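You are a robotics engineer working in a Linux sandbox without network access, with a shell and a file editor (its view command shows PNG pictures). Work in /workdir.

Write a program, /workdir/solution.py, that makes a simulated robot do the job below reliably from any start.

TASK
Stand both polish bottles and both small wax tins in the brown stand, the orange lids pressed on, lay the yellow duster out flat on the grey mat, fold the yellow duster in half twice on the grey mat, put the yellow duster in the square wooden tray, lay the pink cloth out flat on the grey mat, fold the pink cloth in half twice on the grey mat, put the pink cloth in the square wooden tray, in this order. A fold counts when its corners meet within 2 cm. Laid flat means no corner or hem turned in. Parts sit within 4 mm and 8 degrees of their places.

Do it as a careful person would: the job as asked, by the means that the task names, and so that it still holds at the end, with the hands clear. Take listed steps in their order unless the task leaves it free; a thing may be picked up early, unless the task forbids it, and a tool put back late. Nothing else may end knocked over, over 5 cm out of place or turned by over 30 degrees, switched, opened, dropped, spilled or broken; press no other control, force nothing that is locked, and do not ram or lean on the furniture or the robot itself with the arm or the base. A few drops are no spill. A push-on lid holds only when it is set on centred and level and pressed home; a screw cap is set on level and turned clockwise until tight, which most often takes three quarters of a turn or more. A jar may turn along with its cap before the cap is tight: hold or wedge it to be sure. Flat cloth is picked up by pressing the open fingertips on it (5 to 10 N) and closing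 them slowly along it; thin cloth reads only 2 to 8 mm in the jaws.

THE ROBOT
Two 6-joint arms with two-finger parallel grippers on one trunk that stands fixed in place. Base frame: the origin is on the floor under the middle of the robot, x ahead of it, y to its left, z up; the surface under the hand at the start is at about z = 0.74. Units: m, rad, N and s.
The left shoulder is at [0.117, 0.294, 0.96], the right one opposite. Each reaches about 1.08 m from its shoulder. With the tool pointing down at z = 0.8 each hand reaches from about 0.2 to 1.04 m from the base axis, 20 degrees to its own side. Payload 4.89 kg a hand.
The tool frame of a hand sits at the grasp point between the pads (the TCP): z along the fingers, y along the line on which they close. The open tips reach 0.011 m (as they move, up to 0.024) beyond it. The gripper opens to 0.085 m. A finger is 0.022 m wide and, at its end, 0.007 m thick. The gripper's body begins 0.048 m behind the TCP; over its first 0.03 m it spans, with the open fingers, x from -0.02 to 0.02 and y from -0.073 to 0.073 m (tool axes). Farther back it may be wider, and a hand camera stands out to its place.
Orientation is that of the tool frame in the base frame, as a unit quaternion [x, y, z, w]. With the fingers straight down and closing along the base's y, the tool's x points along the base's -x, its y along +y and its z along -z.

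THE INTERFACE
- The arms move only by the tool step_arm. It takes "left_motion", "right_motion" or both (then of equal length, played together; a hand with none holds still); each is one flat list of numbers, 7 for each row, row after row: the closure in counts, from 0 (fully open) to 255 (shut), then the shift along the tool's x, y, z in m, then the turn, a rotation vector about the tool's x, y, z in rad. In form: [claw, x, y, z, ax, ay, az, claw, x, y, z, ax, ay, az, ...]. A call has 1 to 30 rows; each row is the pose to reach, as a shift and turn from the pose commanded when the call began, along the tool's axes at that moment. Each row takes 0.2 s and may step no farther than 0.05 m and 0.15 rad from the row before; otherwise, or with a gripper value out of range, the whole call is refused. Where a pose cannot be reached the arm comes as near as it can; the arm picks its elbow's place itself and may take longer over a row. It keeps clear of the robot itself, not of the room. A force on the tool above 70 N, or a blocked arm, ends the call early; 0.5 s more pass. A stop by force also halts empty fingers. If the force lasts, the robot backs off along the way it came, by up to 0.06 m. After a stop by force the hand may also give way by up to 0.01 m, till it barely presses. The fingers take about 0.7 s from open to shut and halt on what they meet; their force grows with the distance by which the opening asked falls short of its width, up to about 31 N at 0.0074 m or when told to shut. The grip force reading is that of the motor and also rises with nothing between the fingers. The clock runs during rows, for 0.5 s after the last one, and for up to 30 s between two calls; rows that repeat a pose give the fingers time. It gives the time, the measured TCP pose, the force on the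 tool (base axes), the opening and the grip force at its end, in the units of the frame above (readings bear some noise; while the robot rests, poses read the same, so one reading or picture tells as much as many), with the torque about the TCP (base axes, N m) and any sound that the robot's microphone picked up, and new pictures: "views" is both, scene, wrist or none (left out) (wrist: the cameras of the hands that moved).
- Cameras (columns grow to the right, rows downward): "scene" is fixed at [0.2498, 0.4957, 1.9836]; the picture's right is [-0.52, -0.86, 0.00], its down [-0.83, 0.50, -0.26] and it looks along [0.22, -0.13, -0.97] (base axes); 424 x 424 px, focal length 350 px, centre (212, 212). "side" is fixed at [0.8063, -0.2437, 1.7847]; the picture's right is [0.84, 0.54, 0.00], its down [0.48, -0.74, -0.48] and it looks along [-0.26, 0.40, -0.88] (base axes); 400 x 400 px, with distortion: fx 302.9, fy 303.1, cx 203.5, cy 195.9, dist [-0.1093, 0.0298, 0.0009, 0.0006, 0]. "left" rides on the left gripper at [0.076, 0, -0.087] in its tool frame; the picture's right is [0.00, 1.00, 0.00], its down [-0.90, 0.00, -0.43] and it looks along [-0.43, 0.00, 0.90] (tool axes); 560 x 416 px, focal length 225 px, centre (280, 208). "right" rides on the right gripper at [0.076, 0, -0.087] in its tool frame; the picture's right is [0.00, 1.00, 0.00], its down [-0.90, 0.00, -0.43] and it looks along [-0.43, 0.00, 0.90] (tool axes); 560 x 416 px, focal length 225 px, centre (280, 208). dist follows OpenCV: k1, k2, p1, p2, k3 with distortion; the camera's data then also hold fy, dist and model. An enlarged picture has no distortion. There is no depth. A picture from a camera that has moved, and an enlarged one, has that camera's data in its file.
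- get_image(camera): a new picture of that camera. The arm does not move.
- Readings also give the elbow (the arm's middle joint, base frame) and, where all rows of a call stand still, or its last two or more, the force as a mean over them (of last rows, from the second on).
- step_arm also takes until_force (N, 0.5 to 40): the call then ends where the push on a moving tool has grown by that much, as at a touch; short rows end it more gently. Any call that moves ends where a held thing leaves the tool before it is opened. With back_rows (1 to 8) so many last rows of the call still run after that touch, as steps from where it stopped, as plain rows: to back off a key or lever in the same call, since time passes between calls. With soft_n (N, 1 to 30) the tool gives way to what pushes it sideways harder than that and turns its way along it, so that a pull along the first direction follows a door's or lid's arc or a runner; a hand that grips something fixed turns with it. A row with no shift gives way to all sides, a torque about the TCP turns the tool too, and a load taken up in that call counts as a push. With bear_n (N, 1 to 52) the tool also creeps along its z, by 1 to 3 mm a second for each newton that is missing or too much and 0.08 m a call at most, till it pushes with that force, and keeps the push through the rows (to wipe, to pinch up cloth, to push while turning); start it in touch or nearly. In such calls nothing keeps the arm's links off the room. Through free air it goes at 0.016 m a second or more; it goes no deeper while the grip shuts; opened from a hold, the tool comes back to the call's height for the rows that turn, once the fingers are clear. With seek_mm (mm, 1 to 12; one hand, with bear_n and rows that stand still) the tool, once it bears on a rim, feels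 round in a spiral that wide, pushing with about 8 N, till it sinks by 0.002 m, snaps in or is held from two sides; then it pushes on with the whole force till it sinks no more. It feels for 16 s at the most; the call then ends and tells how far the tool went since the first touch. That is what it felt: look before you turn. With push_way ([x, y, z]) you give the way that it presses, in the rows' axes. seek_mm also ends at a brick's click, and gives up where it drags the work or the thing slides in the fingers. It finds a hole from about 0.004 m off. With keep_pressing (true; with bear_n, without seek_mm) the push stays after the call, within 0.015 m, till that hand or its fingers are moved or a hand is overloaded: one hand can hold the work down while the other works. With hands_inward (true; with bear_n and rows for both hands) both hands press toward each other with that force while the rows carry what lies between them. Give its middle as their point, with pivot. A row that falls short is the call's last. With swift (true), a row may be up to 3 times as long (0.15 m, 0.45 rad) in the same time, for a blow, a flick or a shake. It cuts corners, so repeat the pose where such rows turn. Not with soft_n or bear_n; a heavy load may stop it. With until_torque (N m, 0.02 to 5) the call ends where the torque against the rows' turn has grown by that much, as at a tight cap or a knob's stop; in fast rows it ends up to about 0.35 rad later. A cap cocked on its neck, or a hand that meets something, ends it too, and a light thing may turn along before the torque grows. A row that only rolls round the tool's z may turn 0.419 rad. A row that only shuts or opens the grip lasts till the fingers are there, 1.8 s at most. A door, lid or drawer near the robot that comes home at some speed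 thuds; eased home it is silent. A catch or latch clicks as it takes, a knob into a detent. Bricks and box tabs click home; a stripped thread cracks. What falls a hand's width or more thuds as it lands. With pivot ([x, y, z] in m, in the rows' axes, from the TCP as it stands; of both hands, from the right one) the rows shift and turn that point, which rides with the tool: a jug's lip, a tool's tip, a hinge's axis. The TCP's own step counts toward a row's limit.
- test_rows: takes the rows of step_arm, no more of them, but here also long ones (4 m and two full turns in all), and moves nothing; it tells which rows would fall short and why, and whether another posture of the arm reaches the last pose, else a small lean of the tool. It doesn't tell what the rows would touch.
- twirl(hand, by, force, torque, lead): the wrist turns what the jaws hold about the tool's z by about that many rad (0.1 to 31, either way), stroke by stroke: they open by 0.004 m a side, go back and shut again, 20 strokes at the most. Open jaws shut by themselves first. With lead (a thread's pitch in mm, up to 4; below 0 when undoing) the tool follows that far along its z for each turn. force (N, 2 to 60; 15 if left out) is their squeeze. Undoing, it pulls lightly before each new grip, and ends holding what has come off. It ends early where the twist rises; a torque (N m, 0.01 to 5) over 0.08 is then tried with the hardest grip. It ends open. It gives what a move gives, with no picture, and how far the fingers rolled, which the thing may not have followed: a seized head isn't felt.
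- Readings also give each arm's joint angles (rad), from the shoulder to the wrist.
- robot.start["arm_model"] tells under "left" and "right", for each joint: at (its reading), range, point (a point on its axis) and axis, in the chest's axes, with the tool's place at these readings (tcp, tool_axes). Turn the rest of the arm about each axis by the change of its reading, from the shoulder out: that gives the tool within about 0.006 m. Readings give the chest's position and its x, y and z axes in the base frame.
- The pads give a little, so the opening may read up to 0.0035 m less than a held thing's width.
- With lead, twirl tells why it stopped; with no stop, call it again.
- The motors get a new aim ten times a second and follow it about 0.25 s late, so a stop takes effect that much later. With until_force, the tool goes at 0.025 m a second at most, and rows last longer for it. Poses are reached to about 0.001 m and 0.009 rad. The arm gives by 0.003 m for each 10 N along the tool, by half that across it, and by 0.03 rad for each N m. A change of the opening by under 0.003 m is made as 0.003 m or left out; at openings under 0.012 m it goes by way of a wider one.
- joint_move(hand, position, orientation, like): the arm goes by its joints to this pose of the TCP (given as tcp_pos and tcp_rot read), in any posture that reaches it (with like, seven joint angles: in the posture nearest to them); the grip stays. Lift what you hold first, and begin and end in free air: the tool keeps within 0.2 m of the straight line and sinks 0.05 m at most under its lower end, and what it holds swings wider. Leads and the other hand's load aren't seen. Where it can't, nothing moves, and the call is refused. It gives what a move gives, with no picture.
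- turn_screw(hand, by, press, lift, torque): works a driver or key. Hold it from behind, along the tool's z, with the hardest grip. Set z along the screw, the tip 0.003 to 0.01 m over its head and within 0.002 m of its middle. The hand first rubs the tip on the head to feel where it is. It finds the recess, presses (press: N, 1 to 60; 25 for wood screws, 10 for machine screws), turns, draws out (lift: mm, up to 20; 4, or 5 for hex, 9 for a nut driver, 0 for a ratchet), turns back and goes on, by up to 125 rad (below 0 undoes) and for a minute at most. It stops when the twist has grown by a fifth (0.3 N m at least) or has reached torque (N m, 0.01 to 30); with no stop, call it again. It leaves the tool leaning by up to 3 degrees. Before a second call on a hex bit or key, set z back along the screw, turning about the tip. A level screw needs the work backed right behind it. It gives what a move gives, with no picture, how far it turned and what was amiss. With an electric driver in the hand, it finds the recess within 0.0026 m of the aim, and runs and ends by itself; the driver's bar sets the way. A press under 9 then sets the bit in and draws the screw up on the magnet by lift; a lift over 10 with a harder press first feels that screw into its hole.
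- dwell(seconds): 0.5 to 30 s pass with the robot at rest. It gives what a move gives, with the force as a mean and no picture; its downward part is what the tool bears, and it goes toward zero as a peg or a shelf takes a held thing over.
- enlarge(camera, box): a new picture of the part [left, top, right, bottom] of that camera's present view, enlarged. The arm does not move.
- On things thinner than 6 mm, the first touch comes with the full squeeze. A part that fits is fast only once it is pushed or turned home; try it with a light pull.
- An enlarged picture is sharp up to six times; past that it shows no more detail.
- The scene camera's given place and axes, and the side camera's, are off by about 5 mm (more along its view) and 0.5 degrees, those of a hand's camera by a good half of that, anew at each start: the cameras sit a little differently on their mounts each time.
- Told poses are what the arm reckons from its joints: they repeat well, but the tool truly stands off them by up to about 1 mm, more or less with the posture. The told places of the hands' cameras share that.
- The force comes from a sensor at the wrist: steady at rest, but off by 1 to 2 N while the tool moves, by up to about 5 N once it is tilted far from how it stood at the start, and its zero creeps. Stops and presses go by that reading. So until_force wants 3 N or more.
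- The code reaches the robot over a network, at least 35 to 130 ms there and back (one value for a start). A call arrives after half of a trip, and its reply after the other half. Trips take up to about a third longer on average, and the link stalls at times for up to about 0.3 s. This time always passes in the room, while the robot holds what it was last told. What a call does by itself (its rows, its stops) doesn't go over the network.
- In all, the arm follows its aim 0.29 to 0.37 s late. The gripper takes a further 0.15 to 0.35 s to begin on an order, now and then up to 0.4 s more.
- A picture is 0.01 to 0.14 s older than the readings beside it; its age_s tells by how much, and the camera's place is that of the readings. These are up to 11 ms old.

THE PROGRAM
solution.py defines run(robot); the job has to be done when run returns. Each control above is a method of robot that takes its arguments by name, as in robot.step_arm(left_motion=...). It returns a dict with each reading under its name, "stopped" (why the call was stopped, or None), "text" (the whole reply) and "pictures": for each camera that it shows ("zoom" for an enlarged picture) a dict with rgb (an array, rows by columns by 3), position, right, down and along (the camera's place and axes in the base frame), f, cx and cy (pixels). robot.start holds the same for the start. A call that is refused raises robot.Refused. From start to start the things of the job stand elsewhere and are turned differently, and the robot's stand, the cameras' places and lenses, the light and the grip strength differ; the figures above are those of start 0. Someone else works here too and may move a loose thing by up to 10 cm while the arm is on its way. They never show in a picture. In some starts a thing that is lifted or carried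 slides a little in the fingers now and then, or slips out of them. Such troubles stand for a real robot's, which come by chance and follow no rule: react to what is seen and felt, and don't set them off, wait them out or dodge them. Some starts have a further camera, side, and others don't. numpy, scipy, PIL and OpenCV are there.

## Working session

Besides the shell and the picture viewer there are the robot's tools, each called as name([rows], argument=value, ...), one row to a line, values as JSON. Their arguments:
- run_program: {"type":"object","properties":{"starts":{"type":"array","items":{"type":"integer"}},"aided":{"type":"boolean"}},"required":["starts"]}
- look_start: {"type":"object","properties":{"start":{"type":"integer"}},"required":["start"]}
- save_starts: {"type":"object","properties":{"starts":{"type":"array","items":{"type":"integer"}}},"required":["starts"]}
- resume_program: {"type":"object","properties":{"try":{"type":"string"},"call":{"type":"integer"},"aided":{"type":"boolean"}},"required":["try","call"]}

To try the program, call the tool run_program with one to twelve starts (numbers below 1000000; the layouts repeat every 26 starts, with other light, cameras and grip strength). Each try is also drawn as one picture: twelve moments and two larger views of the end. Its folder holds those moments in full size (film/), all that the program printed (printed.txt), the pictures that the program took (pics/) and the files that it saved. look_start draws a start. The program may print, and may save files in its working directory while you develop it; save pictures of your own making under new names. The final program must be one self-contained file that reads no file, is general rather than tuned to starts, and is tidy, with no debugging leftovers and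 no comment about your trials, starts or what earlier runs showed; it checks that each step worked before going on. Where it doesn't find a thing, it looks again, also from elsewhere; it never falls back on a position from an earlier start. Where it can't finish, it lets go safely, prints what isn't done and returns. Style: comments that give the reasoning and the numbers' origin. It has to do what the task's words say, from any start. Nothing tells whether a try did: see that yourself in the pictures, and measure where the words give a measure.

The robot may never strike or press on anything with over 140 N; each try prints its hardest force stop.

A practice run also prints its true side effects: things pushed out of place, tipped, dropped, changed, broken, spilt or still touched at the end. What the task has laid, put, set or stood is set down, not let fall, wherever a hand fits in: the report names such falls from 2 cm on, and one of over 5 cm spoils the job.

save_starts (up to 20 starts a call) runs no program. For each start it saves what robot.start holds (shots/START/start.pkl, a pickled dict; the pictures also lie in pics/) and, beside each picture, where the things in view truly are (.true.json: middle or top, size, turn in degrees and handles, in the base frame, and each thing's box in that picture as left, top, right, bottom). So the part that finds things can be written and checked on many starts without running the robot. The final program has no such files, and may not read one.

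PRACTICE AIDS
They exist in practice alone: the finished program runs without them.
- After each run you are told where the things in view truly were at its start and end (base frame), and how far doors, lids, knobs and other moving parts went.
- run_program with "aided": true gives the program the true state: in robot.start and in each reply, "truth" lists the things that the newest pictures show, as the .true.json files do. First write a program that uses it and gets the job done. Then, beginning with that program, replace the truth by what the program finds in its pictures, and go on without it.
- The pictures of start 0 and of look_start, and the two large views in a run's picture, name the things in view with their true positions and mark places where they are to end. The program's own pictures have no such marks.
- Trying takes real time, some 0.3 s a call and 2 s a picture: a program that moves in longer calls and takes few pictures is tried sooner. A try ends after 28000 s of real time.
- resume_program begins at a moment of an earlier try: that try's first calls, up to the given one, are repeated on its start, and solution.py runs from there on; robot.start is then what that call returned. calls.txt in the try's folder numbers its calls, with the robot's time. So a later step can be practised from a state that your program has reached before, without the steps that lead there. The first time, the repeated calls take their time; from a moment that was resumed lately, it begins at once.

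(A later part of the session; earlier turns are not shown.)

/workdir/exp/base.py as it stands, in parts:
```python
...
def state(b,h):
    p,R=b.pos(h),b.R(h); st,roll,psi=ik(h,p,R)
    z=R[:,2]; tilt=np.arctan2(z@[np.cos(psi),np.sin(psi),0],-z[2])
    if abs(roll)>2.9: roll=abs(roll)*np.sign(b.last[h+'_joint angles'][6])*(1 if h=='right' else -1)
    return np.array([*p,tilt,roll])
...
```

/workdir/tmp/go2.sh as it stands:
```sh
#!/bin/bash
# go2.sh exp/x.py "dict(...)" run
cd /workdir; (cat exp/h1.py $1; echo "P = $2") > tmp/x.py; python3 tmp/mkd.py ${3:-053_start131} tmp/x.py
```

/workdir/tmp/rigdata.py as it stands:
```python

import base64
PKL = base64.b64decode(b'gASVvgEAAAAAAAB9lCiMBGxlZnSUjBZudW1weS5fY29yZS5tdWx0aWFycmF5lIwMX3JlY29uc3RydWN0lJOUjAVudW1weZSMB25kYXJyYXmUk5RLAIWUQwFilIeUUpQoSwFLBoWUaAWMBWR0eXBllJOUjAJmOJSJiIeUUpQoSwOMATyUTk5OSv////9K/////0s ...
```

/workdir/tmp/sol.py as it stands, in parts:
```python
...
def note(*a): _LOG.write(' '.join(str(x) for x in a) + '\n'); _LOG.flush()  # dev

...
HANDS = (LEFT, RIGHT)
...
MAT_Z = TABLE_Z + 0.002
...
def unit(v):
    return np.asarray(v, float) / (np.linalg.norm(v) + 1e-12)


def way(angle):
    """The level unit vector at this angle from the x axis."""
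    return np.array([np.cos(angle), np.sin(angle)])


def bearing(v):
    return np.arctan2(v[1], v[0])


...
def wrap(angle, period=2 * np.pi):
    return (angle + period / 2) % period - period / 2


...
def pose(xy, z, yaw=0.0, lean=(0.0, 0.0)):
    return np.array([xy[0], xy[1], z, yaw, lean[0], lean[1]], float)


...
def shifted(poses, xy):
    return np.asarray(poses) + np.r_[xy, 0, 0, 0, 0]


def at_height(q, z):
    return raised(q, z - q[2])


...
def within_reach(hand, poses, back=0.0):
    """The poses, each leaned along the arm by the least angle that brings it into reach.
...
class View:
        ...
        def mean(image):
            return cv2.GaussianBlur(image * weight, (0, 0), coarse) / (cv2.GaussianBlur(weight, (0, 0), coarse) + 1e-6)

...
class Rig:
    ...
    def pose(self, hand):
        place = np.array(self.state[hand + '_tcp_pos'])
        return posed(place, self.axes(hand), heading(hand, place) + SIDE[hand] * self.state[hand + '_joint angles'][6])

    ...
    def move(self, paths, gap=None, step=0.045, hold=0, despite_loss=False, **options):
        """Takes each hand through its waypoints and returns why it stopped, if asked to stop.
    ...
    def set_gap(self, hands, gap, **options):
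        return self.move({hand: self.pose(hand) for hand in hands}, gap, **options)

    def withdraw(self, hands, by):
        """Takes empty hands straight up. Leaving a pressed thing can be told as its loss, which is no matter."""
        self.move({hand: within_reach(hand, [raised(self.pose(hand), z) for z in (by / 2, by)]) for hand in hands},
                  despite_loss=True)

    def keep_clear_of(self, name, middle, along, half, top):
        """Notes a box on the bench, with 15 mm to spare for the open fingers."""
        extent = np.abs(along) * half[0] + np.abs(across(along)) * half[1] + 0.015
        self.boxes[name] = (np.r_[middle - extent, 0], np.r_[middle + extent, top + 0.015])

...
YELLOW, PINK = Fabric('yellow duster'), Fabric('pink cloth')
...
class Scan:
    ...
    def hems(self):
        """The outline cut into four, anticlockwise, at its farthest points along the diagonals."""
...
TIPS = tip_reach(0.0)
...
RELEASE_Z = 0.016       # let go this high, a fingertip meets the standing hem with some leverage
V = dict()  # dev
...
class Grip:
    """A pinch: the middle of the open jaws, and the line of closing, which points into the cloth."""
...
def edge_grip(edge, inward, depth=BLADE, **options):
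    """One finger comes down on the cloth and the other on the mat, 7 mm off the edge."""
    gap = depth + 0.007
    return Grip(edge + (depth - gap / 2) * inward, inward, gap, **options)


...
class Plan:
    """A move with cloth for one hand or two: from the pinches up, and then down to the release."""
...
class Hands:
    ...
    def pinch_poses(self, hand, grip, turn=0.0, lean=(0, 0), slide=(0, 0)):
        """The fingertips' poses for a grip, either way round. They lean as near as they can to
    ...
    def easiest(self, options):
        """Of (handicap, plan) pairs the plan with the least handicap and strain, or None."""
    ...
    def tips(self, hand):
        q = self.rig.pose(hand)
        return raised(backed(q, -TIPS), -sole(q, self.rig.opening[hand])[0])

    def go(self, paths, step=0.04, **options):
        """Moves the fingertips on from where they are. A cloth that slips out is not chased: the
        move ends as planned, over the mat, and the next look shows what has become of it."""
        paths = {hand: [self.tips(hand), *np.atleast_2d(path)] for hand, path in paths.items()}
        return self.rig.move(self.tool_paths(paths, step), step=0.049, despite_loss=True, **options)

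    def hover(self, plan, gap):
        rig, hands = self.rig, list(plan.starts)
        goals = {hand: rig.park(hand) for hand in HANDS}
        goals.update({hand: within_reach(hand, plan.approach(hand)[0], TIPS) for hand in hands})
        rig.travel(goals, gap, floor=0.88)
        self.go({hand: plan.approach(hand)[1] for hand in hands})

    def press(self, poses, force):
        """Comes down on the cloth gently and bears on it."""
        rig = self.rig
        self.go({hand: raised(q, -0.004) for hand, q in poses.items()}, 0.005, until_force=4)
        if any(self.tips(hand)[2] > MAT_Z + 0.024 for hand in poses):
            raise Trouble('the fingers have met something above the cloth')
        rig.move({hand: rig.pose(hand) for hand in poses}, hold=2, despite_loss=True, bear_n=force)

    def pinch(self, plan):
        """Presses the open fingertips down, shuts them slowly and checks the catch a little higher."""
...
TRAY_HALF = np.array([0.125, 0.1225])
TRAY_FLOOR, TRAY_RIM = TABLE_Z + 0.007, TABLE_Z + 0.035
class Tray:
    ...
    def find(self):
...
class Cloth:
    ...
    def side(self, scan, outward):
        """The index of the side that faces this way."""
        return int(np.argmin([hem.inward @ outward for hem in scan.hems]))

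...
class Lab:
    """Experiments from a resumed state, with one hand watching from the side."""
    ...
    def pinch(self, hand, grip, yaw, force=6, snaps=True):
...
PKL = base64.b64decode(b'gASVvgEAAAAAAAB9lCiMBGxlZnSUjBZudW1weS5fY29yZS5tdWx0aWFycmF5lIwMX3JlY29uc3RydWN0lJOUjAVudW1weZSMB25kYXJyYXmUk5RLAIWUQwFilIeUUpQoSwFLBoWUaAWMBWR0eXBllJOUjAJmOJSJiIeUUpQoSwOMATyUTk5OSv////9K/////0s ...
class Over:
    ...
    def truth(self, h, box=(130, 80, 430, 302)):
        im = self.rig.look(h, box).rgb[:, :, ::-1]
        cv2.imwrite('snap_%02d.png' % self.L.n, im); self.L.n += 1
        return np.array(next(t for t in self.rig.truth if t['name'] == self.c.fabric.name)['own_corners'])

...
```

```bash
cd /workdir; cat exp/h1.py; echo ------; cat exp/h3.py; echo -----; cat tmp/mkd.py; cat tmp/lv.py
```

```text
class Over:
    """end-carry folds"""
    def __init__(self, L):
        self.L, self.rig, self.hands, self.c = L, L.rig, L.hands, L.c

    def truth(self, h, box=(130, 80, 430, 302)):
        im = self.rig.look(h, box).rgb[:, :, ::-1]
        cv2.imwrite('snap_%02d.png' % self.L.n, im); self.L.n += 1
        return np.array(next(t for t in self.rig.truth if t['name'] == self.c.fabric.name)['own_corners'])

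    def tell(self, tag, plan, both=False):
        H = list(plan.starts); rig = self.rig
        if both and len(H) > 1: self.truth(H[0])
        t = self.truth(H[-1])
        ax = np.array([[*plan.pull, 0], [*across(plan.pull), 0], [0, 0, 1]]).T
        mm = lambda p: ((np.asarray(p) - self.origin) @ ax * 1000).round().astype(int).tolist()
        note('@', tag, rig.state['time'], [rig.gap(h) for h in H], 'tips', [mm(self.hands.tips(h)[:3]) for h in H], 'c', mm(t))

    def plans(self, grips, targets, depth, S):
        """grips and targets (where the held hem points go), two lists"""
        pair = len(grips) - 1
        for hands in ([HANDS, HANDS[::-1]] if pair else [(LEFT,), (RIGHT,)]):
            G, T = dict(zip(hands, grips)), dict(zip(hands, targets))
            edges = {h: g.xy - (depth - g.gap / 2) * g.inward for h, g in G.items()}
            pull = unit(np.mean([T[h] - edges[h] for h in G], axis=0))
            for apart in (0, 0.2, 0.35)[:1 + 2 * pair]:
                mid = np.mean([g.xy for g in grips], axis=0)
                ways = [self.hands.pinch_poses(h, g, 0, -apart * unit(g.xy - mid)) for h, g in G.items()]
                for starts in itertools.product(*ways):
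                    plan = Plan(G, dict(zip(G, starts)), {}, {}, pull, tip=S['tip'])
                    for h, q in plan.starts.items():
                        out = S.get('out', pull)
                        a, b = edges[h] + depth * G[h].inward, T[h] - (depth + S.get('short', 0)) * out
                        turn = wrap(bearing(out) - bearing(G[h].inward))
                        R = dist(a, b) / 2
                        pts = []
                        for u, z, share in S.get('curve', ((-0.75, 0.42, 0), (-0.35, 0.78, 0), (0.1, 0.92, 0.3), (0.5, 0.72, 0.7), (0.8, 0.42, 1), (0.94, 0.2, 1), (1, 0, 1))):
                            t = (u + 1) / 2
                            pts.append(tipped(pose(a + t * (b - a), MAT_Z + max(z * R, S.get('z', 0.012)), q[3] + t * turn, q[4:] + G[h].tilt * G[h].inward), -share * S['tip'] * pull))
                        plan.up[h], plan.down[h] = pts[:3], pts[3:]
                    yield apart, plan

    def close(self, starts, grips, S):
        rig, hands = self.rig, self.hands
        g0, h0, force = next(iter(grips.values())).gap, S.get('h', 0.0), S.get('force', 6)
        def rows(h, gaps, up=0.0, follow=S.get('follow', 0)):
            gn = rig.opening[h]
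            mid = backed(rig.pose(h), -tip_reach(gn)); low = mid[2] - sole(mid, gn)[0]
            out = []
            for g in gaps:
                q = shifted(mid, follow * (gn - g) / 2 * grips[h].inward)
                q[4:] += h0 * (1 / (max(g, S.get('least', 0.008)) + 0.007) - 1 / (max(gn, S.get('least', 0.008)) + 0.007)) * grips[h].inward
                q[2] = low + sole(q, g)[0] + up
                out.append(np.r_[backed(q, tip_reach(g)), g])
            return out
        stop = S.get('stop', 0.0)
        n = int((g0 - max(stop, 0.008)) / S.get('rate', 0.004)) + 2
        rig.move({h: rows(h, [*np.linspace(g0, max(stop, 0.008), n)[1:], *([] if stop else [0.003, 0, 0])]) for h in starts}, despite_loss=True, bear_n=force)
        note('   closed', [(rig.gap(h), rig.force(h)[2], np.round(rig.state[h + '_ft_torque'], 2).tolist(), round(float(hands.tips(h)[2] - MAT_Z), 4)) for h in starts])
        if stop:
            if S.get('look'): self.truth(list(starts)[0], (190, 150, 370, 284))
            up = 0.0005 * force + S.get('ease', 0.001)
            rig.move({h: [np.r_[raised(rig.pose(h), up), gap] for gap in (stop, stop, 0, 0)] for h in starts}, despite_loss=True)

    def pinch(self, plan, S):
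        rig, hands = self.rig, self.hands; grip = next(iter(plan.grips.values()))
        hands.hover(plan, grip.gap); hands.press(plan.starts, grip.force)
        if S.get('verbose'): self.tell('pressed', plan)
        self.close(plan.starts, plan.grips, S)
        hands.go({h: [shifted(raised(hands.tips(h), z), z / 3 * plan.pull) for z in (0.004, 0.008, 0.012, 0.02)] for h in plan.starts})
        self.tell('lifted', plan, True)

    def release(self, plan, S):
        rig, hands, H = self.rig, self.hands, list(plan.starts)
        rig.move({h: raised(rig.pose(h), 0.004) for h in H}, S.get('open', 0.016), despite_loss=True)
        if S.get('verbose'): self.tell('opened', plan)
        rig.move({h: [backed(rig.pose(h), 0.02) + np.r_[0.012 * plan.pull, 0, 0, 0, 0], backed(rig.pose(h), 0.05) + np.r_[0.02 * plan.pull, 0, 0, 0, 0]] for h in H}, step=0.008, despite_loss=True)
        self.tell('gone', plan, True)
        rig.withdraw(H, 0.06)

    def fold(self, scan, outward, runs, S):
        """carries the side that faces outward onto the opposite one; runs: from its first end (<0: from the last)"""
        c, hands = self.c, self.hands
        k = c.side(scan, outward); hem, far = scan.hems[k], scan.hems[(k + 2) % 4]
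        depth = S.get('depth', 0.029)
        runs = [r % hem.length for r in runs]
        grips = [edge_grip(hem.at(r), hem.inward, depth, tilt=-S.get('h', 0) / (depth + 0.014), force=S.get('force', 6)) for r in runs]
        targets = [far.at(far.length - r * far.length / hem.length) for r in runs]
        S['out'] = -far.inward
        self.origin = np.r_[np.mean(targets, axis=0), MAT_Z]
        plan = hands.easiest(self.plans(grips, targets, depth, S))
        note('OVER', S, list(plan.starts), plan.pull.round(2), [q[3:].round(2) for q in plan.starts.values()])
        self.pinch(plan, S)
        hands.go(plan.up, 0.02)
        if S.get('verbose'): self.tell('apex', plan)
        hands.go(plan.down, 0.015); self.tell('laid', plan, True)
        self.release(plan, S)
        c.place = self.origin[:2] - dist(hem.middle, far.middle) / 4 * plan.pull
        return c.scan()
------


class End(Over):
    def vee(self, scan, outward, insets, S):
        """takes the end that faces outward, lays the other half upside down and the held half on it"""
        c, hands, rig = self.c, self.hands, self.rig
        k = c.side(scan, outward); hem, far = scan.hems[k], scan.hems[(k + 2) % 4]
        first = (hem.ends[0] - hem.ends[1]) @ c.open_side > 0
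        runs = [r if first else hem.length - r for r in insets]
        corner = hem.ends[0 if first else 1]
        depth = S.get('depth', 0.029)
        grips = [edge_grip(hem.at(r), hem.inward, depth, tilt=-S.get('h', 0) / (depth + 0.014), force=S.get('force', 6)) for r in runs]
        full = dist(hem.middle, far.middle); L = full - depth
        d = hem.inward; drag = S.get('drag', 0.07)
        self.origin = np.r_[corner, MAT_Z]
        def options():
            for hs in ([HANDS, HANDS[::-1]] if len(grips) == 2 else [(LEFT,), (RIGHT,)]):
                G = dict(zip(hs, grips))
                for apart in (0, 0.33, 0.44, 0.55)[:3 * len(grips) - 2]:
                    mid = np.mean([g.xy for g in grips], axis=0)
                    for starts in itertools.product(*[hands.pinch_poses(h, g, 0, -apart * (g is grips[-1]) * unit(g.xy - mid)) for h, g in G.items()]):
                        plan = Plan(G, dict(zip(G, starts)), {}, {}, -d, hem=True)
                        for h, q in plan.starts.items():
                            at = lambda s, z: pose(q[:2] + s * d, MAT_Z + z, q[3], q[4:] + G[h].tilt * G[h].inward)
                            s0 = S.get('s0', 0.0)
                            plan.up[h] = [at(0.05, 0.12), at(s0 + 0.04, 0.22), at(s0, L + 0.04)]
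                            half = full / 2
                            plan.down[h] = [at(s0, L + 0.025), at(s0 + 0.2 * drag, L - 0.003), at(s0 + drag, 0.9 * L), at(s0 + drag + 0.55 * half, L - 0.62 * half), at(s0 + drag + 0.95 * half, L - 0.95 * half)]
                        yield apart, plan
        plan = hands.easiest(options())
        note('VEE', S, list(plan.starts), round(full, 3), [q[3:].round(2) for q in plan.starts.values()])
        S.setdefault('follow', 1)
        self.pinch(plan, S)
        hands.go(plan.up, 0.03); self.tell('up', plan)
        hands.go(plan.down, 0.025); self.tell('half', plan)
        t = np.array(next(t for t in rig.truth if t['name'] == c.fabric.name)['own_corners'])
        target = t[np.argsort(t[:, 2])[:2], :2].mean(axis=0)
        paths = {}
        for h, g in plan.grips.items():
            here = hands.tips(h)
            goal = target + ((g.xy - corner) @ across(d)) * across(d) + (depth - S.get('past', 0.0)) * d
            paths[h] = [at_height(shifted(here, u * (goal - here[:2])), MAT_Z + 0.018 + w * (here[2] - MAT_Z - 0.018)) for u, w in ((0.3, 0.88), (0.6, 0.6), (0.85, 0.25), (1, 0))]
        self.origin = np.r_[target, MAT_Z]
        hands.go(paths, 0.015); self.tell('laid', plan, True)
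        H = list(plan.starts)
        rig.set_gap(H, grips[0].gap, despite_loss=True); self.tell('opened', plan)
        plan.floor = MAT_Z + 0.004
        hands.go({h: plan.stroke(hands.tips(h)) for h in H}, 0.005, until_force=4); self.tell('stroked', plan)
        rig.withdraw(H, 0.06); self.tell('gone', plan, True)
        c.place = target + 0.075 * d - 0.075 * c.open_side
        return c.scan()

    def flip(self, scan, outward, insets, S):
        hem = scan.hems[self.c.side(scan, outward)]
        first = (hem.ends[0] - hem.ends[1]) @ self.c.open_side > 0
        S.setdefault('follow', 1)
        return self.fold(scan, outward, [r if first else -r for r in insets], S)

    def release(self, plan, S):
        rig, hands, H = self.rig, self.hands, list(plan.starts)
        rig.move({h: raised(rig.pose(h), 0.004) for h in H}, S.get('open', 0.03), despite_loss=True)
        self.tell('opened', plan)
        half = S.get('open', 0.03) / 2
        hands.go({h: [at_height(shifted(hands.tips(h), (half + run) * plan.pull), MAT_Z + z) for run, z in S.get('stroke', ((0.0, 0.016), (0.012, 0.013), (0.018, 0.008), (0.018, -0.004)))] for h in H}, 0.005, until_force=4)
        self.tell('stroked', plan)
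        rig.withdraw(H, 0.06); self.tell('gone', plan, True)


def run(robot):
    L = Lab(robot, PKL, YELLOW, (0.575, 0.385)); rig, hands, c = L.rig, L.hands, L.c
    o = End(L); scan = c.scan(); c.open_side = way(-np.pi / 2)
    scan = getattr(o, P['mode'])(scan, way(np.radians(P['out'])), P['insets'], P)
-----
"""mkd.py run_dir exp/x.py : builds solution.py from src + lab + rig data + x"""
import sys,subprocess,pickle,base64
raw=open(f'runs/{sys.argv[1]}/rig.pkl','rb').read()
open('tmp/rigdata.py','w').write('\nimport base64\nPKL = base64.b64decode(%r)\n'%base64.b64encode(raw))
subprocess.run(['./build.sh','exp/lab.py','tmp/rigdata.py',sys.argv[2]])
import sys,glob,cv2,numpy as np
d=glob.glob('runs/%s_*'%sys.argv[1])[0]; n=int(sys.argv[2]) if len(sys.argv)>2 else 6
T=[]
for f in sorted(glob.glob(d+'/snap_*.png')): T.append((f[-6:-4],cv2.resize(cv2.imread(f),(270,200),interpolation=cv2.INTER_AREA)))
for f in sorted(glob.glob(d+'/scan_*.png')):
    im=cv2.imread(f)
    for y in (0,520): T.append((f[-7:-4],im[y+160:y+360,125:395] if len(sys.argv)<4 else cv2.resize(im[y+60:y+460,:],(270,200),interpolation=cv2.INTER_AREA)))
rows=[]
for i in range(0,len(T),n):
    r=[]
    for name,im in T[i:i+n]:
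        im=im.copy(); cv2.putText(im,name,(2,12),0,0.45,(255,255,255),1); r.append(im)
    r+=[np.zeros_like(r[0])]*(n-len(r)); rows.append(np.hstack(r))
cv2.imwrite('tmp/m.png',np.vstack(rows))
```

```bash
cd /workdir; cat exp/lab.py; cat exp/h5.py; grep -n "scan y\|@ " runs/060_*/log.txt | cut -c1-330
```

```text
class Lab:
    """Experiments from a resumed state, with one hand watching from the side."""
    def __init__(self, robot, pkl, fabric, place):
        self.rig = rig = Rig(robot)
        rig.mount, rig.grey, rig.mat = pickle.loads(pkl)
        rig.corner = rig.mat + WALLS
        for h in HANDS: rig.opening[h] = min(JAW, rig.gap(h))
        st = rig.mat + [-0.015, -0.411]
        rig.keep_clear_of('stand', st, way(np.pi / 2), STAND_HALF, SEAT[LID] + LID.height)
        rig.keep_clear_of('bottles', st + [0, -0.07], way(np.pi / 2), (0.05, 0.02), SEAT[BOTTLE] + BOTTLE.height)
        self.hands = Hands(rig); self.tray = Tray(rig); self.tray.along = way(np.pi / 2)
        self.c = Cloth(rig, self.hands, self.tray, fabric); self.c.place = np.array(place)
        self.n = 0; self.eye = None

    def watch(self, hand, xy, d, far=0.2):
        self.eye, self.at = hand, np.r_[xy, MAT_Z + 0.02]
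        psi = heading(hand, xy - far * d)
        q = pose(xy - far * d, 0.80, psi + wrap(bearing(d) - psi), 0.35 * d)
        try:
            self.rig.travel({hand: q}, JAW, floor=0.86)
        except Trouble as e:
            note('no watch', e)

    def snap(self, tag, half=0.07, at=None):
        rig, h = self.rig, self.eye
        if h is None: return
        axes = rig.axes(h)
        local = ((self.at if at is None else at) - rig.state[h + '_tcp_pos'] - axes @ CAMERA_AT) @ (axes @ CAMERA_AXES.T)
        u, v = 225 * local[:2] / local[2] + [280, 208]; r = 225 * half / local[2]
        box = [max(u - r, 0), max(v - 0.74 * r, 0), min(u + r, 559), min(v + 0.74 * r, 415)]
        im = rig.look(h, box).rgb[::-1, ::-1, ::-1].copy()
        t = next((t for t in rig.truth or [] if t['name'] == self.c.fabric.name), None)
        cv2.putText(im, tag, (5, 20), 0, 0.7, (255, 255, 255), 2)
        cv2.imwrite('snap_%02d.png' % self.n, im); self.n += 1
        c = t and np.array(t['own_corners'])
        note('snap', tag, rig.state['time'], [(round(rig.gap(x), 4), self.hands.tips(x)[:3].round(4), rig.force(x)) for x in HANDS if x != h][0], t and ((c - c[0] * [1, 1, 0] - [0, 0, MAT_Z]) * 1000).round().astype(int).tolist())

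    def pinch(self, hand, grip, yaw, force=6, snaps=True):
        rig, hands = self.rig, self.hands
        q = pose(grip.xy, MAT_Z, yaw, grip.tilt * grip.inward)
        rig.travel({hand: within_reach(hand, raised(q, 0.06), TIPS)}, grip.gap, floor=0.86)
        hands.go({hand: raised(q, 0.035)})
        hands.press({hand: q}, force)
        if snaps: self.snap('pressed')
        shares = np.linspace(0, 1, int(grip.gap / 0.004) + 1)[1:]
        base = rig.pose(hand)
        for part in np.array_split(shares, 2 if snaps else 1):
            rig.move({hand: [np.r_[shifted(at_height(base, rig.pose(hand)[2]), t * (grip.held - grip.xy)), (1 - t) * grip.gap] for t in part]}, bear_n=force)
            if snaps: self.snap('closing')
        hands.go({hand: [raised(hands.tips(hand), z) for z in (0.004, 0.008, 0.012, 0.025)]})
        self.snap('lifted')

    def release(self, hand, pull, gap=0.014, back=0.045):
        rig, hands = self.rig, self.hands
        self.snap('laid')
        rig.move({hand: raised(rig.pose(hand), 0.004)}, gap, despite_loss=True)
        self.snap('opened')
        q = rig.pose(hand)
        rig.move({hand: [shifted(raised(q, 0.004), back * pull), shifted(raised(q, 0.03), (back + 0.02) * pull)]}, step=0.008, despite_loss=True)
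        self.snap('gone')
        rig.withdraw([hand], 0.08)
        self.snap('later')

    def eyes(self, tag, hands=HANDS):
        for h in hands:
            im = self.rig.look(h, [130, 90, 430, 312]).rgb[:, :, ::-1].copy()
            cv2.putText(im, tag + ' ' + h[0], (5, 20), 0, 0.7, (255, 255, 255), 2)
            cv2.imwrite('snap_%02d.png' % self.n, im); self.n += 1
        self.tell(tag)

    def tell(self, tag):
        rig = self.rig
        t = next((t for t in rig.truth or [] if t['name'] == self.c.fabric.name), None)
        c = t and np.array(t['own_corners'])
        note('snap', tag, rig.state['time'], [round(rig.gap(x), 4) for x in HANDS], t and ((c - c[0] * [1, 1, 0] - [0, 0, MAT_Z]) * 1000).round().astype(int).tolist())

    def halve(self, scan, points, along, length, bias, gap=0.036, only=None):
        """centre-lift by two points; the leading half is longer by 2*bias"""
        c = self.c
        def options():
            for sense in (1, -1):
                grips = [Grip(p - sense * bias * along, along, gap) for p in points]
                for handicap, plan in c.hangs_by_two(grips, length - 0.015, dist(*points), 0.08):
                    if way(bearing(plan.pull) - plan.turn) @ along * sense > 0 and (only is None or (plan.pull @ only > 0.9 and abs(plan.turn) < 0.7)):
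                        yield handicap, plan
        plan = self.hands.easiest(options())
        note('HALVE', plan.pull.round(2), round(plan.turn, 2), {h: q.round(3) for h, q in plan.starts.items()})
        c.show(scan, plan)
        return plan

    def do(self, plan, look=True, pinch=None):
        rig, hands, c = self.rig, self.hands, self.c
        hs = list(plan.starts)
        if pinch: pinch(plan)
        else: hands.pinch(plan)
        if look: self.eyes('lifted', hs)
        hands.go(plan.up, 0.03)
        if look: self.eyes('up', hs)
        hands.go(plan.down, 0.03)
        if look: self.eyes('laid', hs)
        rig.set_gap(hs, max(g.gap for g in plan.grips.values()), despite_loss=True)
        rig.withdraw(hs, 0.09)
        c.place = np.mean([p[-1][:2] for p in plan.down.values()], axis=0) - 0.075 * plan.pull

    def shut(self, plan, force=6):
        rig, hands = self.rig, self.hands
        gap = max(g.gap for g in plan.grips.values())
        hands.press(plan.starts, force)
        rig.move({h: [np.r_[shifted(rig.pose(h), t * (g.held - g.xy)), (1 - t) * gap] for t in (0.33, 0.67, 1)] for h, g in plan.grips.items()}, bear_n=force)
        hands.go({h: [raised(hands.tips(h), z) for z in (0.004, 0.008, 0.012, 0.025)] for h in plan.starts})

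    def carry(self, scan, grip, length, pull, centre, roll=0.0, side=None, eye=LEFT):
        """right hand alone; roll leans the tool about the closing line toward `side`"""
        rig, hands, c = self.rig, self.hands, self.c
        drag = 0.06
        plan = hands.easiest(hands.hangs({RIGHT: grip}, length, 0, centre - (length / 2 + drag) * pull, pull, drag))
        note('CARRY', plan.pull.round(2), round(plan.turn, 2), plan.starts[RIGHT].round(3), plan.down[RIGHT][-1].round(3))
        c.show(scan, plan)
        hands.hover(plan, grip.gap)
        hands.press(plan.starts, 6); self.eyes('pressed', [RIGHT])
        self.shut(plan); self.eyes('lifted', [RIGHT])
        hands.go(plan.up, 0.03); self.eyes('up', [RIGHT])
        self.far_eye('up', hands.tips(RIGHT)[:3] - [0, 0, 0.08])
        hands.go(plan.down, 0.03); self.eyes('laid', [RIGHT])
        rig.set_gap([RIGHT], grip.gap, despite_loss=True)
        rig.withdraw([RIGHT], 0.09)
        c.place = centre

    def far_eye(self, tag, at, hand=LEFT):
        rig = self.rig
        d = unit(at[:2] - rig.pose(hand)[:2])
        psi = heading(hand, at[:2] - 0.26 * d)
        try:
            rig.travel({hand: within_reach(hand, pose(at[:2] - 0.26 * d, 0.84, psi + wrap(bearing(d) - psi), 0.9 * d))}, JAW, floor=0.86)
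        except Trouble as e:
            note('no watch', e); return
        self.eye = hand
        self.snap(tag, 0.15, at)
        rig.travel({hand: rig.park(hand)}, JAW)


class Crease(Over):
    def crease(self, scan, outward, S):
        c, hands, rig = self.c, self.hands, self.rig
        hem = scan.hems[c.side(scan, outward)]
        first = True
        for share in S['at']:
            gap = S.get('gap', 0.05)
            run = gap / 2 + 0.012 + share * (hem.length - gap - 0.024)
            xy = (hem.at(run - gap / 2) + hem.at(run + gap / 2)) / 2 + S.get('inset', 0.002) * hem.inward
            grip = Grip(xy, hem.along, gap, S.get('force', 12))
            q = min(hands.pinch_poses(LEFT, grip), key=lambda q: frames(q)[0][:2, 0] @ hem.inward + np.linalg.norm(q[4:]))
            plan = Plan({LEFT: grip}, {LEFT: q}, {}, {}, hem.inward)
            if first: hands.hover(plan, gap); self.origin = np.r_[scan.hems[c.side(scan, -outward)].middle, MAT_Z]
            else: hands.go({LEFT: raised(q, 0.03)})
            first = False
            hands.press({LEFT: raised(q, tip_reach(gap) - TIPS)}, grip.force)
            self.tell('pressed', plan)
            rig.withdraw([LEFT], 0.04)
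        self.tell('gone', plan)


def run(robot):
    L = Lab(robot, PKL, YELLOW, P.get('place', (0.575, 0.385))); rig, hands, c = L.rig, L.hands, L.c
    o = Crease(L)
    for out, S in P['creases']:
        o.crease(c.scan(), way(np.radians(out)), S)
    c.scan()
1:scan y 1 468.1 15 area 0.0459 open 0.51 e1 11 e2 300 [1.0, 0.0, 0.0, 0.02, 0.41, 0.71] [[0.724, 0.304, 0.745], [0.43, 0.314, 0.745], [0.424, 0.321, 0.745], [0.72, 0.314, 0.743]]
5:@ lifted 483.1 [0.0036, 0.004] tips [[-29, -26, 17], [-28, -136, 19]] c [[-292, -13, 3], [-26, -17, 37], [-28, -17, 25], [-288, -21, 1]]
6:@ up 486.2 [0.0036, 0.004] tips [[16, -27, 298], [16, -135, 298]] c [[7, -13, 32], [16, -19, 318], [16, -18, 306], [15, -29, 31]]
7:@ half 490.0 [0.0036, 0.004] tips [[-195, -26, 119], [-193, -135, 119]] c [[-1, -15, 1], [-193, -16, 138], [-195, -16, 127], [9, -34, 1]]
8:@ laid 493.8 [0.0036, 0.004] tips [[-36, -27, 19], [-36, -136, 18]] c [[-10, 11, 1], [-33, -17, 39], [-35, -16, 27], [3, -7, 1]]
9:@ opened 495.5 [0.0437, 0.0433] tips [[-36, -27, 17], [-36, -136, 18]] c [[-10, 11, 1], [-23, -11, 34], [-14, -18, 21], [3, -6, 1]]
10:@ stroked 499.1 [0.0437, 0.0433] tips [[1, -27, 0], [0, -137, 1]] c [[-12, 14, 1], [-1, -7, 16], [-1, -17, 8], [2, -3, 1]]
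11:@ gone 500.3 [0.0437, 0.0433] tips [[0, -27, 60], [1, -136, 61]] c [[-12, 14, 1], [-1, -7, 18], [-2, -16, 9], [2, -3, 1]]
12:scan y 2 516.5 189 area 0.0244 open 0.28 e1 22 e2 33 [0.0, 0.0, 0.0, 0.01, 0.0] [[0.433, 0.319, 0.743], [0.424, 0.341, 0.76], [0.426, 0.35, 0.751], [0.421, 0.337, 0.743]]
```

```bash
cd /workdir; cat > exp/s4.py <<'EOF'


class Stow(Over):
    def report(self, tag, h):
        t = self.truth(h, (60, 20, 500, 346))
        m = t.mean(axis=0) * [1, 1, 0] + [0, 0, MAT_Z]
        note('@', tag, self.rig.state['time'], self.rig.gap(h), 'tips', self.hands.tips(h)[:3].round(3), 'mean', m.round(3), ((t - m) * 1000).round().astype(int).tolist())

    def shift(self, scan, goal, turn, S):
        rig, hands = self.rig, self.hands
        gap = S.get('sgap', 0.06)
        def options():
            for hand, k in itertools.product(HANDS, range(4)):
                grip = Grip(scan.middle, way(k * np.pi / 4), gap, S.get('sforce', 5))
                for start in hands.pinch_poses(hand, grip, turn):
                    down = [pose(scan.middle + t * (goal - scan.middle), MAT_Z, start[3] + t * turn, start[4:]) for t in np.linspace(0, 1, 6)[1:]]
                    yield 0, Plan({hand: grip}, {hand: start}, {hand: []}, {hand: down}, unit(goal - scan.middle))
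        plan = hands.easiest(options())
        (hand, grip), = plan.grips.items()
        note('SHIFT', hand, plan.starts[hand].round(2))
        hands.hover(plan, gap); hands.press(plan.starts, grip.force); self.report('pressed', hand)
        q = rig.pose(hand)
        rig.move({hand: [q + (p - plan.starts[hand]) for p in plan.down[hand]]}, step=0.012, despite_loss=True, bear_n=grip.force)
        self.report('slid', hand)
        rig.withdraw([hand], 0.07); self.report('gone', hand)
        self.c.place = goal
        return self.c.scan()

    def trail(self, scan, outward, S):
        rig, hands, c, tray = self.rig, self.hands, self.c, self.c.tray
        ridge = scan.hems[c.side(scan, outward)]
        depth = S.get('depth', 0.026)
        grip = edge_grip(ridge.at(ridge.length / 2), ridge.inward, depth, tilt=-0.08, layers=4)
        pull = max(way(bearing(tray.along) + np.arange(4) * np.pi / 2).T, key=lambda p: -p[1])
        turn = wrap(bearing(pull) - bearing(-ridge.inward))
        def options():
            for hand in HANDS:
                for start in hands.pinch_poses(hand, grip):
                    at = lambda s, z: pose(tray.middle + s * pull, z, start[3] + turn, start[4:] + grip.tilt * grip.inward)
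                    top = MAT_Z + S.get('z', 0.05)
                    up = [at_height(shifted(start, 0.008 * pull), MAT_Z + 0.03), at(-0.16, top)]
                    down = [at(-0.10, top), at(0.0, top), at(0.05, top - 0.005), at(0.078, TRAY_FLOOR + RELEASE_Z)]
                    yield 0, Plan({hand: grip}, {hand: start}, {hand: up}, {hand: down}, pull)
        rig.boxes.pop('tray')
        plan = hands.easiest(options())
        (hand, grip), = plan.grips.items()
        note('TRAIL', hand, plan.starts[hand].round(2), round(turn, 2), within_reach(hand, plan.down[hand], TIPS)[:, 4:].round(2).tolist())
        V['peek'] = False
        hands.pinch(plan); self.report('lifted', hand)
        hands.go(plan.up, 0.012); self.report('up', hand)
        for k, q in enumerate(plan.down[hand]):
            hands.go({hand: [q]}, 0.012); self.report('down%d' % k, hand)
        rig.set_gap([hand], grip.gap, despite_loss=True); self.report('opened', hand)
        rig.withdraw([hand], 0.09); self.report('gone', hand)
        rig.keep_clear_of('tray', tray.middle, tray.along, TRAY_HALF, TRAY_RIM)
        c.place = tray.middle
        return c.scan()


def run(robot):
    L = Lab(robot, PKL, YELLOW, (0.552, 0.285)); rig, hands, c = L.rig, L.hands, L.c
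    o = Stow(L); L.tray.find(); scan = c.scan()
    scan = o.shift(scan, np.array([L.tray.middle[0], L.tray.middle[1] + 0.27]), np.pi / 2, P)
    o.trail(scan, way(-np.pi / 2), P)
EOF
tmp/go2.sh exp/s4.py "dict()" 037_start113; echo built
```

```text
built
```

resume_program(try="049_start113", call=305, aided=true)

```text
start 113: the program ran to its end; ended at 606 s after 67 calls; force stops 0; side effects: none; picture: runs/062_start113/film.png
truly, at the start (base frame, m): small wax tin middle [0.36, 0.072, 0.758], turned 33.0 degrees; polish bottle middle [0.481, 0.022, 0.783], turned -169.0 degrees; small wax tin middle [0.563, 0.095, 0.758], turned -160.0 degrees; polish bottle middle [0.541, -0.034, 0.783], turned -99.0 degrees; orange tin lid middle [0.469, 0.096, 0.747], turned 127.0 degrees; orange tin lid middle [0.432, -0.102, 0.747], turned 65.0 degrees; yellow duster middle [0.475, 0.861, 0.761], its own corners [[0.472, 0.739, 0.743], [0.523, 0.826, 0.741], [0.427, 0.95, 0.755], [0.488, 0.778, 0.763]], 19% lying open; grey mat top [0.655, 0.405, 0.742], turned -90.0 degrees; cloth tray top [0.831, -0.023, 0.747], turned -90.0 degrees; pink cloth middle [0.726, 0.82, 0.763], its own corners [[0.723, 0.935, 0.751], [0.726, 0.842, 0.741], [0.691, 0.797, 0.767], [0.702, 0.894, 0.742]], 24% lying open; brown polish stand middle [0.64, -0.006, 0.755], turned -90.0 degrees; square wooden tray middle [0.831, -0.023, 0.757], turned -90.0 degrees
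truly, at the end (base frame, m): small wax tin middle [0.641, 0.086, 0.772], turned 33.0 degrees; polish bottle middle [0.641, -0.048, 0.797], turned -170.0 degrees; small wax tin middle [0.641, 0.016, 0.772], turned -82.0 degrees; polish bottle middle [0.64, -0.106, 0.797], turned -103.0 degrees; orange tin lid middle [0.642, 0.016, 0.787], turned 125.0 degrees; orange tin lid middle [0.641, 0.086, 0.786], turned 68.0 degrees; yellow duster middle [0.834, -0.054, 0.751], its own corners [[0.915, 0.014, 0.755], [0.909, 0.014, 0.748], [0.91, 0.014, 0.75], [0.902, 0.017, 0.753]], 26% lying open; grey mat top [0.655, 0.405, 0.742], turned -90.0 degrees; cloth tray top [0.831, -0.023, 0.747], turned -90.0 degrees; pink cloth middle [0.726, 0.82, 0.763], its own corners [[0.723, 0.935, 0.751], [0.726, 0.842, 0.741], [0.691, 0.797, 0.767], [0.702, 0.894, 0.742]], 24% lying open; square wooden tray middle [0.831, -0.023, 0.757], turned -90.0 degrees; brown polish stand middle [0.64, -0.006, 0.755], turned -90.0 degrees
```

```bash
cd /workdir; cut -c1-260 runs/062_*/log.txt; python3 tmp/lv.py 062 5 x
```

```text
box (0.9210109710693359, array([ 0.83 , -0.024]), array([0., 1.]))
scan y 1 536.2 1010 area 0.0237 open 0.27 e1 11 e2 21 [0.52, 0.0, 0.0, 0.08] [[0.625, 0.205, 0.749], [0.616, 0.21, 0.745], [0.628, 0.214, 0.743], [0.633, 0.222, 0.747]]
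  plans 13 0.12
SHIFT left [ 0.56  0.28  0.74 -0.79  0.   -0.  ]
@ pressed 544.7 0.0605 tips [0.556 0.284 0.74 ] mean [0.626 0.213 0.742] [[-1, -8, 7], [-10, -3, 3], [2, 1, 1], [7, 9, 5]]
@ slid 550.5 0.0605 tips [0.83  0.247 0.74 ] mean [0.901 0.317 0.742] [[8, -1, 7], [2, -10, 3], [-1, 3, 1], [-9, 7, 5]]
@ gone 551.7 0.0601 tips [0.83  0.247 0.808] mean [0.901 0.317 0.742] [[8, -1, 6], [2, -10, 3], [-1, 3, 1], [-9, 7, 5]]
scan y 2 562.8 1069 area 0.0238 open 0.27 e1 11 e2 20 [0.0, 0.32, 0.01, 0.0] [[0.909, 0.316, 0.748], [0.903, 0.307, 0.745], [0.9, 0.32, 0.743], [0.892, 0.324, 0.747]]
  plans 3 0.13
TRAIL left [ 0.83  0.18  0.74  0.   -0.    0.08] -0.0 [[0.0, 0.0], [0.0, 0.0], [0.04, -0.02], [0.09, -0.04]]
  bear 570.6 [(0.7407, 4.91)]
  shut 574.0 [(0.748, 8.46, 0.0067)]
  lifted 576.2 [(0.0032, 35.8)]
@ lifted 576.2 0.0032 tips [0.827 0.181 0.768] mean [0.904 0.296 0.742] [[7, -2, 6], [2, -9, 3], [-1, 4, 1], [-10, 7, 5]]
@ up 578.0 0.0032 tips [0.83  0.136 0.792] mean [0.907 0.24  0.742] [[8, -2, 6], [2, -8, 3], [0, 4, 1], [-9, 7, 5]]
@ down0 579.8 0.0032 tips [0.83  0.077 0.792] mean [0.907 0.182 0.742] [[7, -3, 6], [2, -8, 3], [-1, 4, 2], [-10, 7, 6]]
@ down1 582.4 0.0032 tips [ 0.83  -0.024  0.791] mean [0.904 0.087 0.742] [[6, 0, 12], [0, -1, 6], [1, 0, 8], [-7, 2, 11]]
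@ down2 584.2 0.0032 tips [ 0.83  -0.074  0.787] mean [0.906 0.038 0.742] [[6, -1, 13], [0, -1, 6], [1, -1, 8], [-7, 2, 11]]
@ down3 585.8 0.0032 tips [ 0.83  -0.103  0.764] mean [0.909 0.014 0.742] [[6, -1, 13], [0, -1, 6], [1, -1, 8], [-7, 1, 11]]
@ opened 587.6 0.0332 tips [ 0.83  -0.103  0.763] mean [0.909 0.015 0.742] [[6, -1, 12], [0, -1, 6], [1, -1, 8], [-7, 2, 11]]
@ gone 589.0 0.0332 tips [ 0.831 -0.102  0.849] mean [0.909 0.015 0.742] [[6, -1, 13], [0, -1, 6], [1, -1, 8], [-7, 2, 11]]
  getclear -0.008866170635840748 right 4
  travel -0.013 1
scan y 3 605.7 1202 area 0.0235 open 0.26 e1 9 e2 13 [0.01, 0.45, 0.0, 0.03] [[0.915, 0.014, 0.755], [0.909, 0.014, 0.748], [0.91, 0.014, 0.75], [0.902, 0.017, 0.753]]
```

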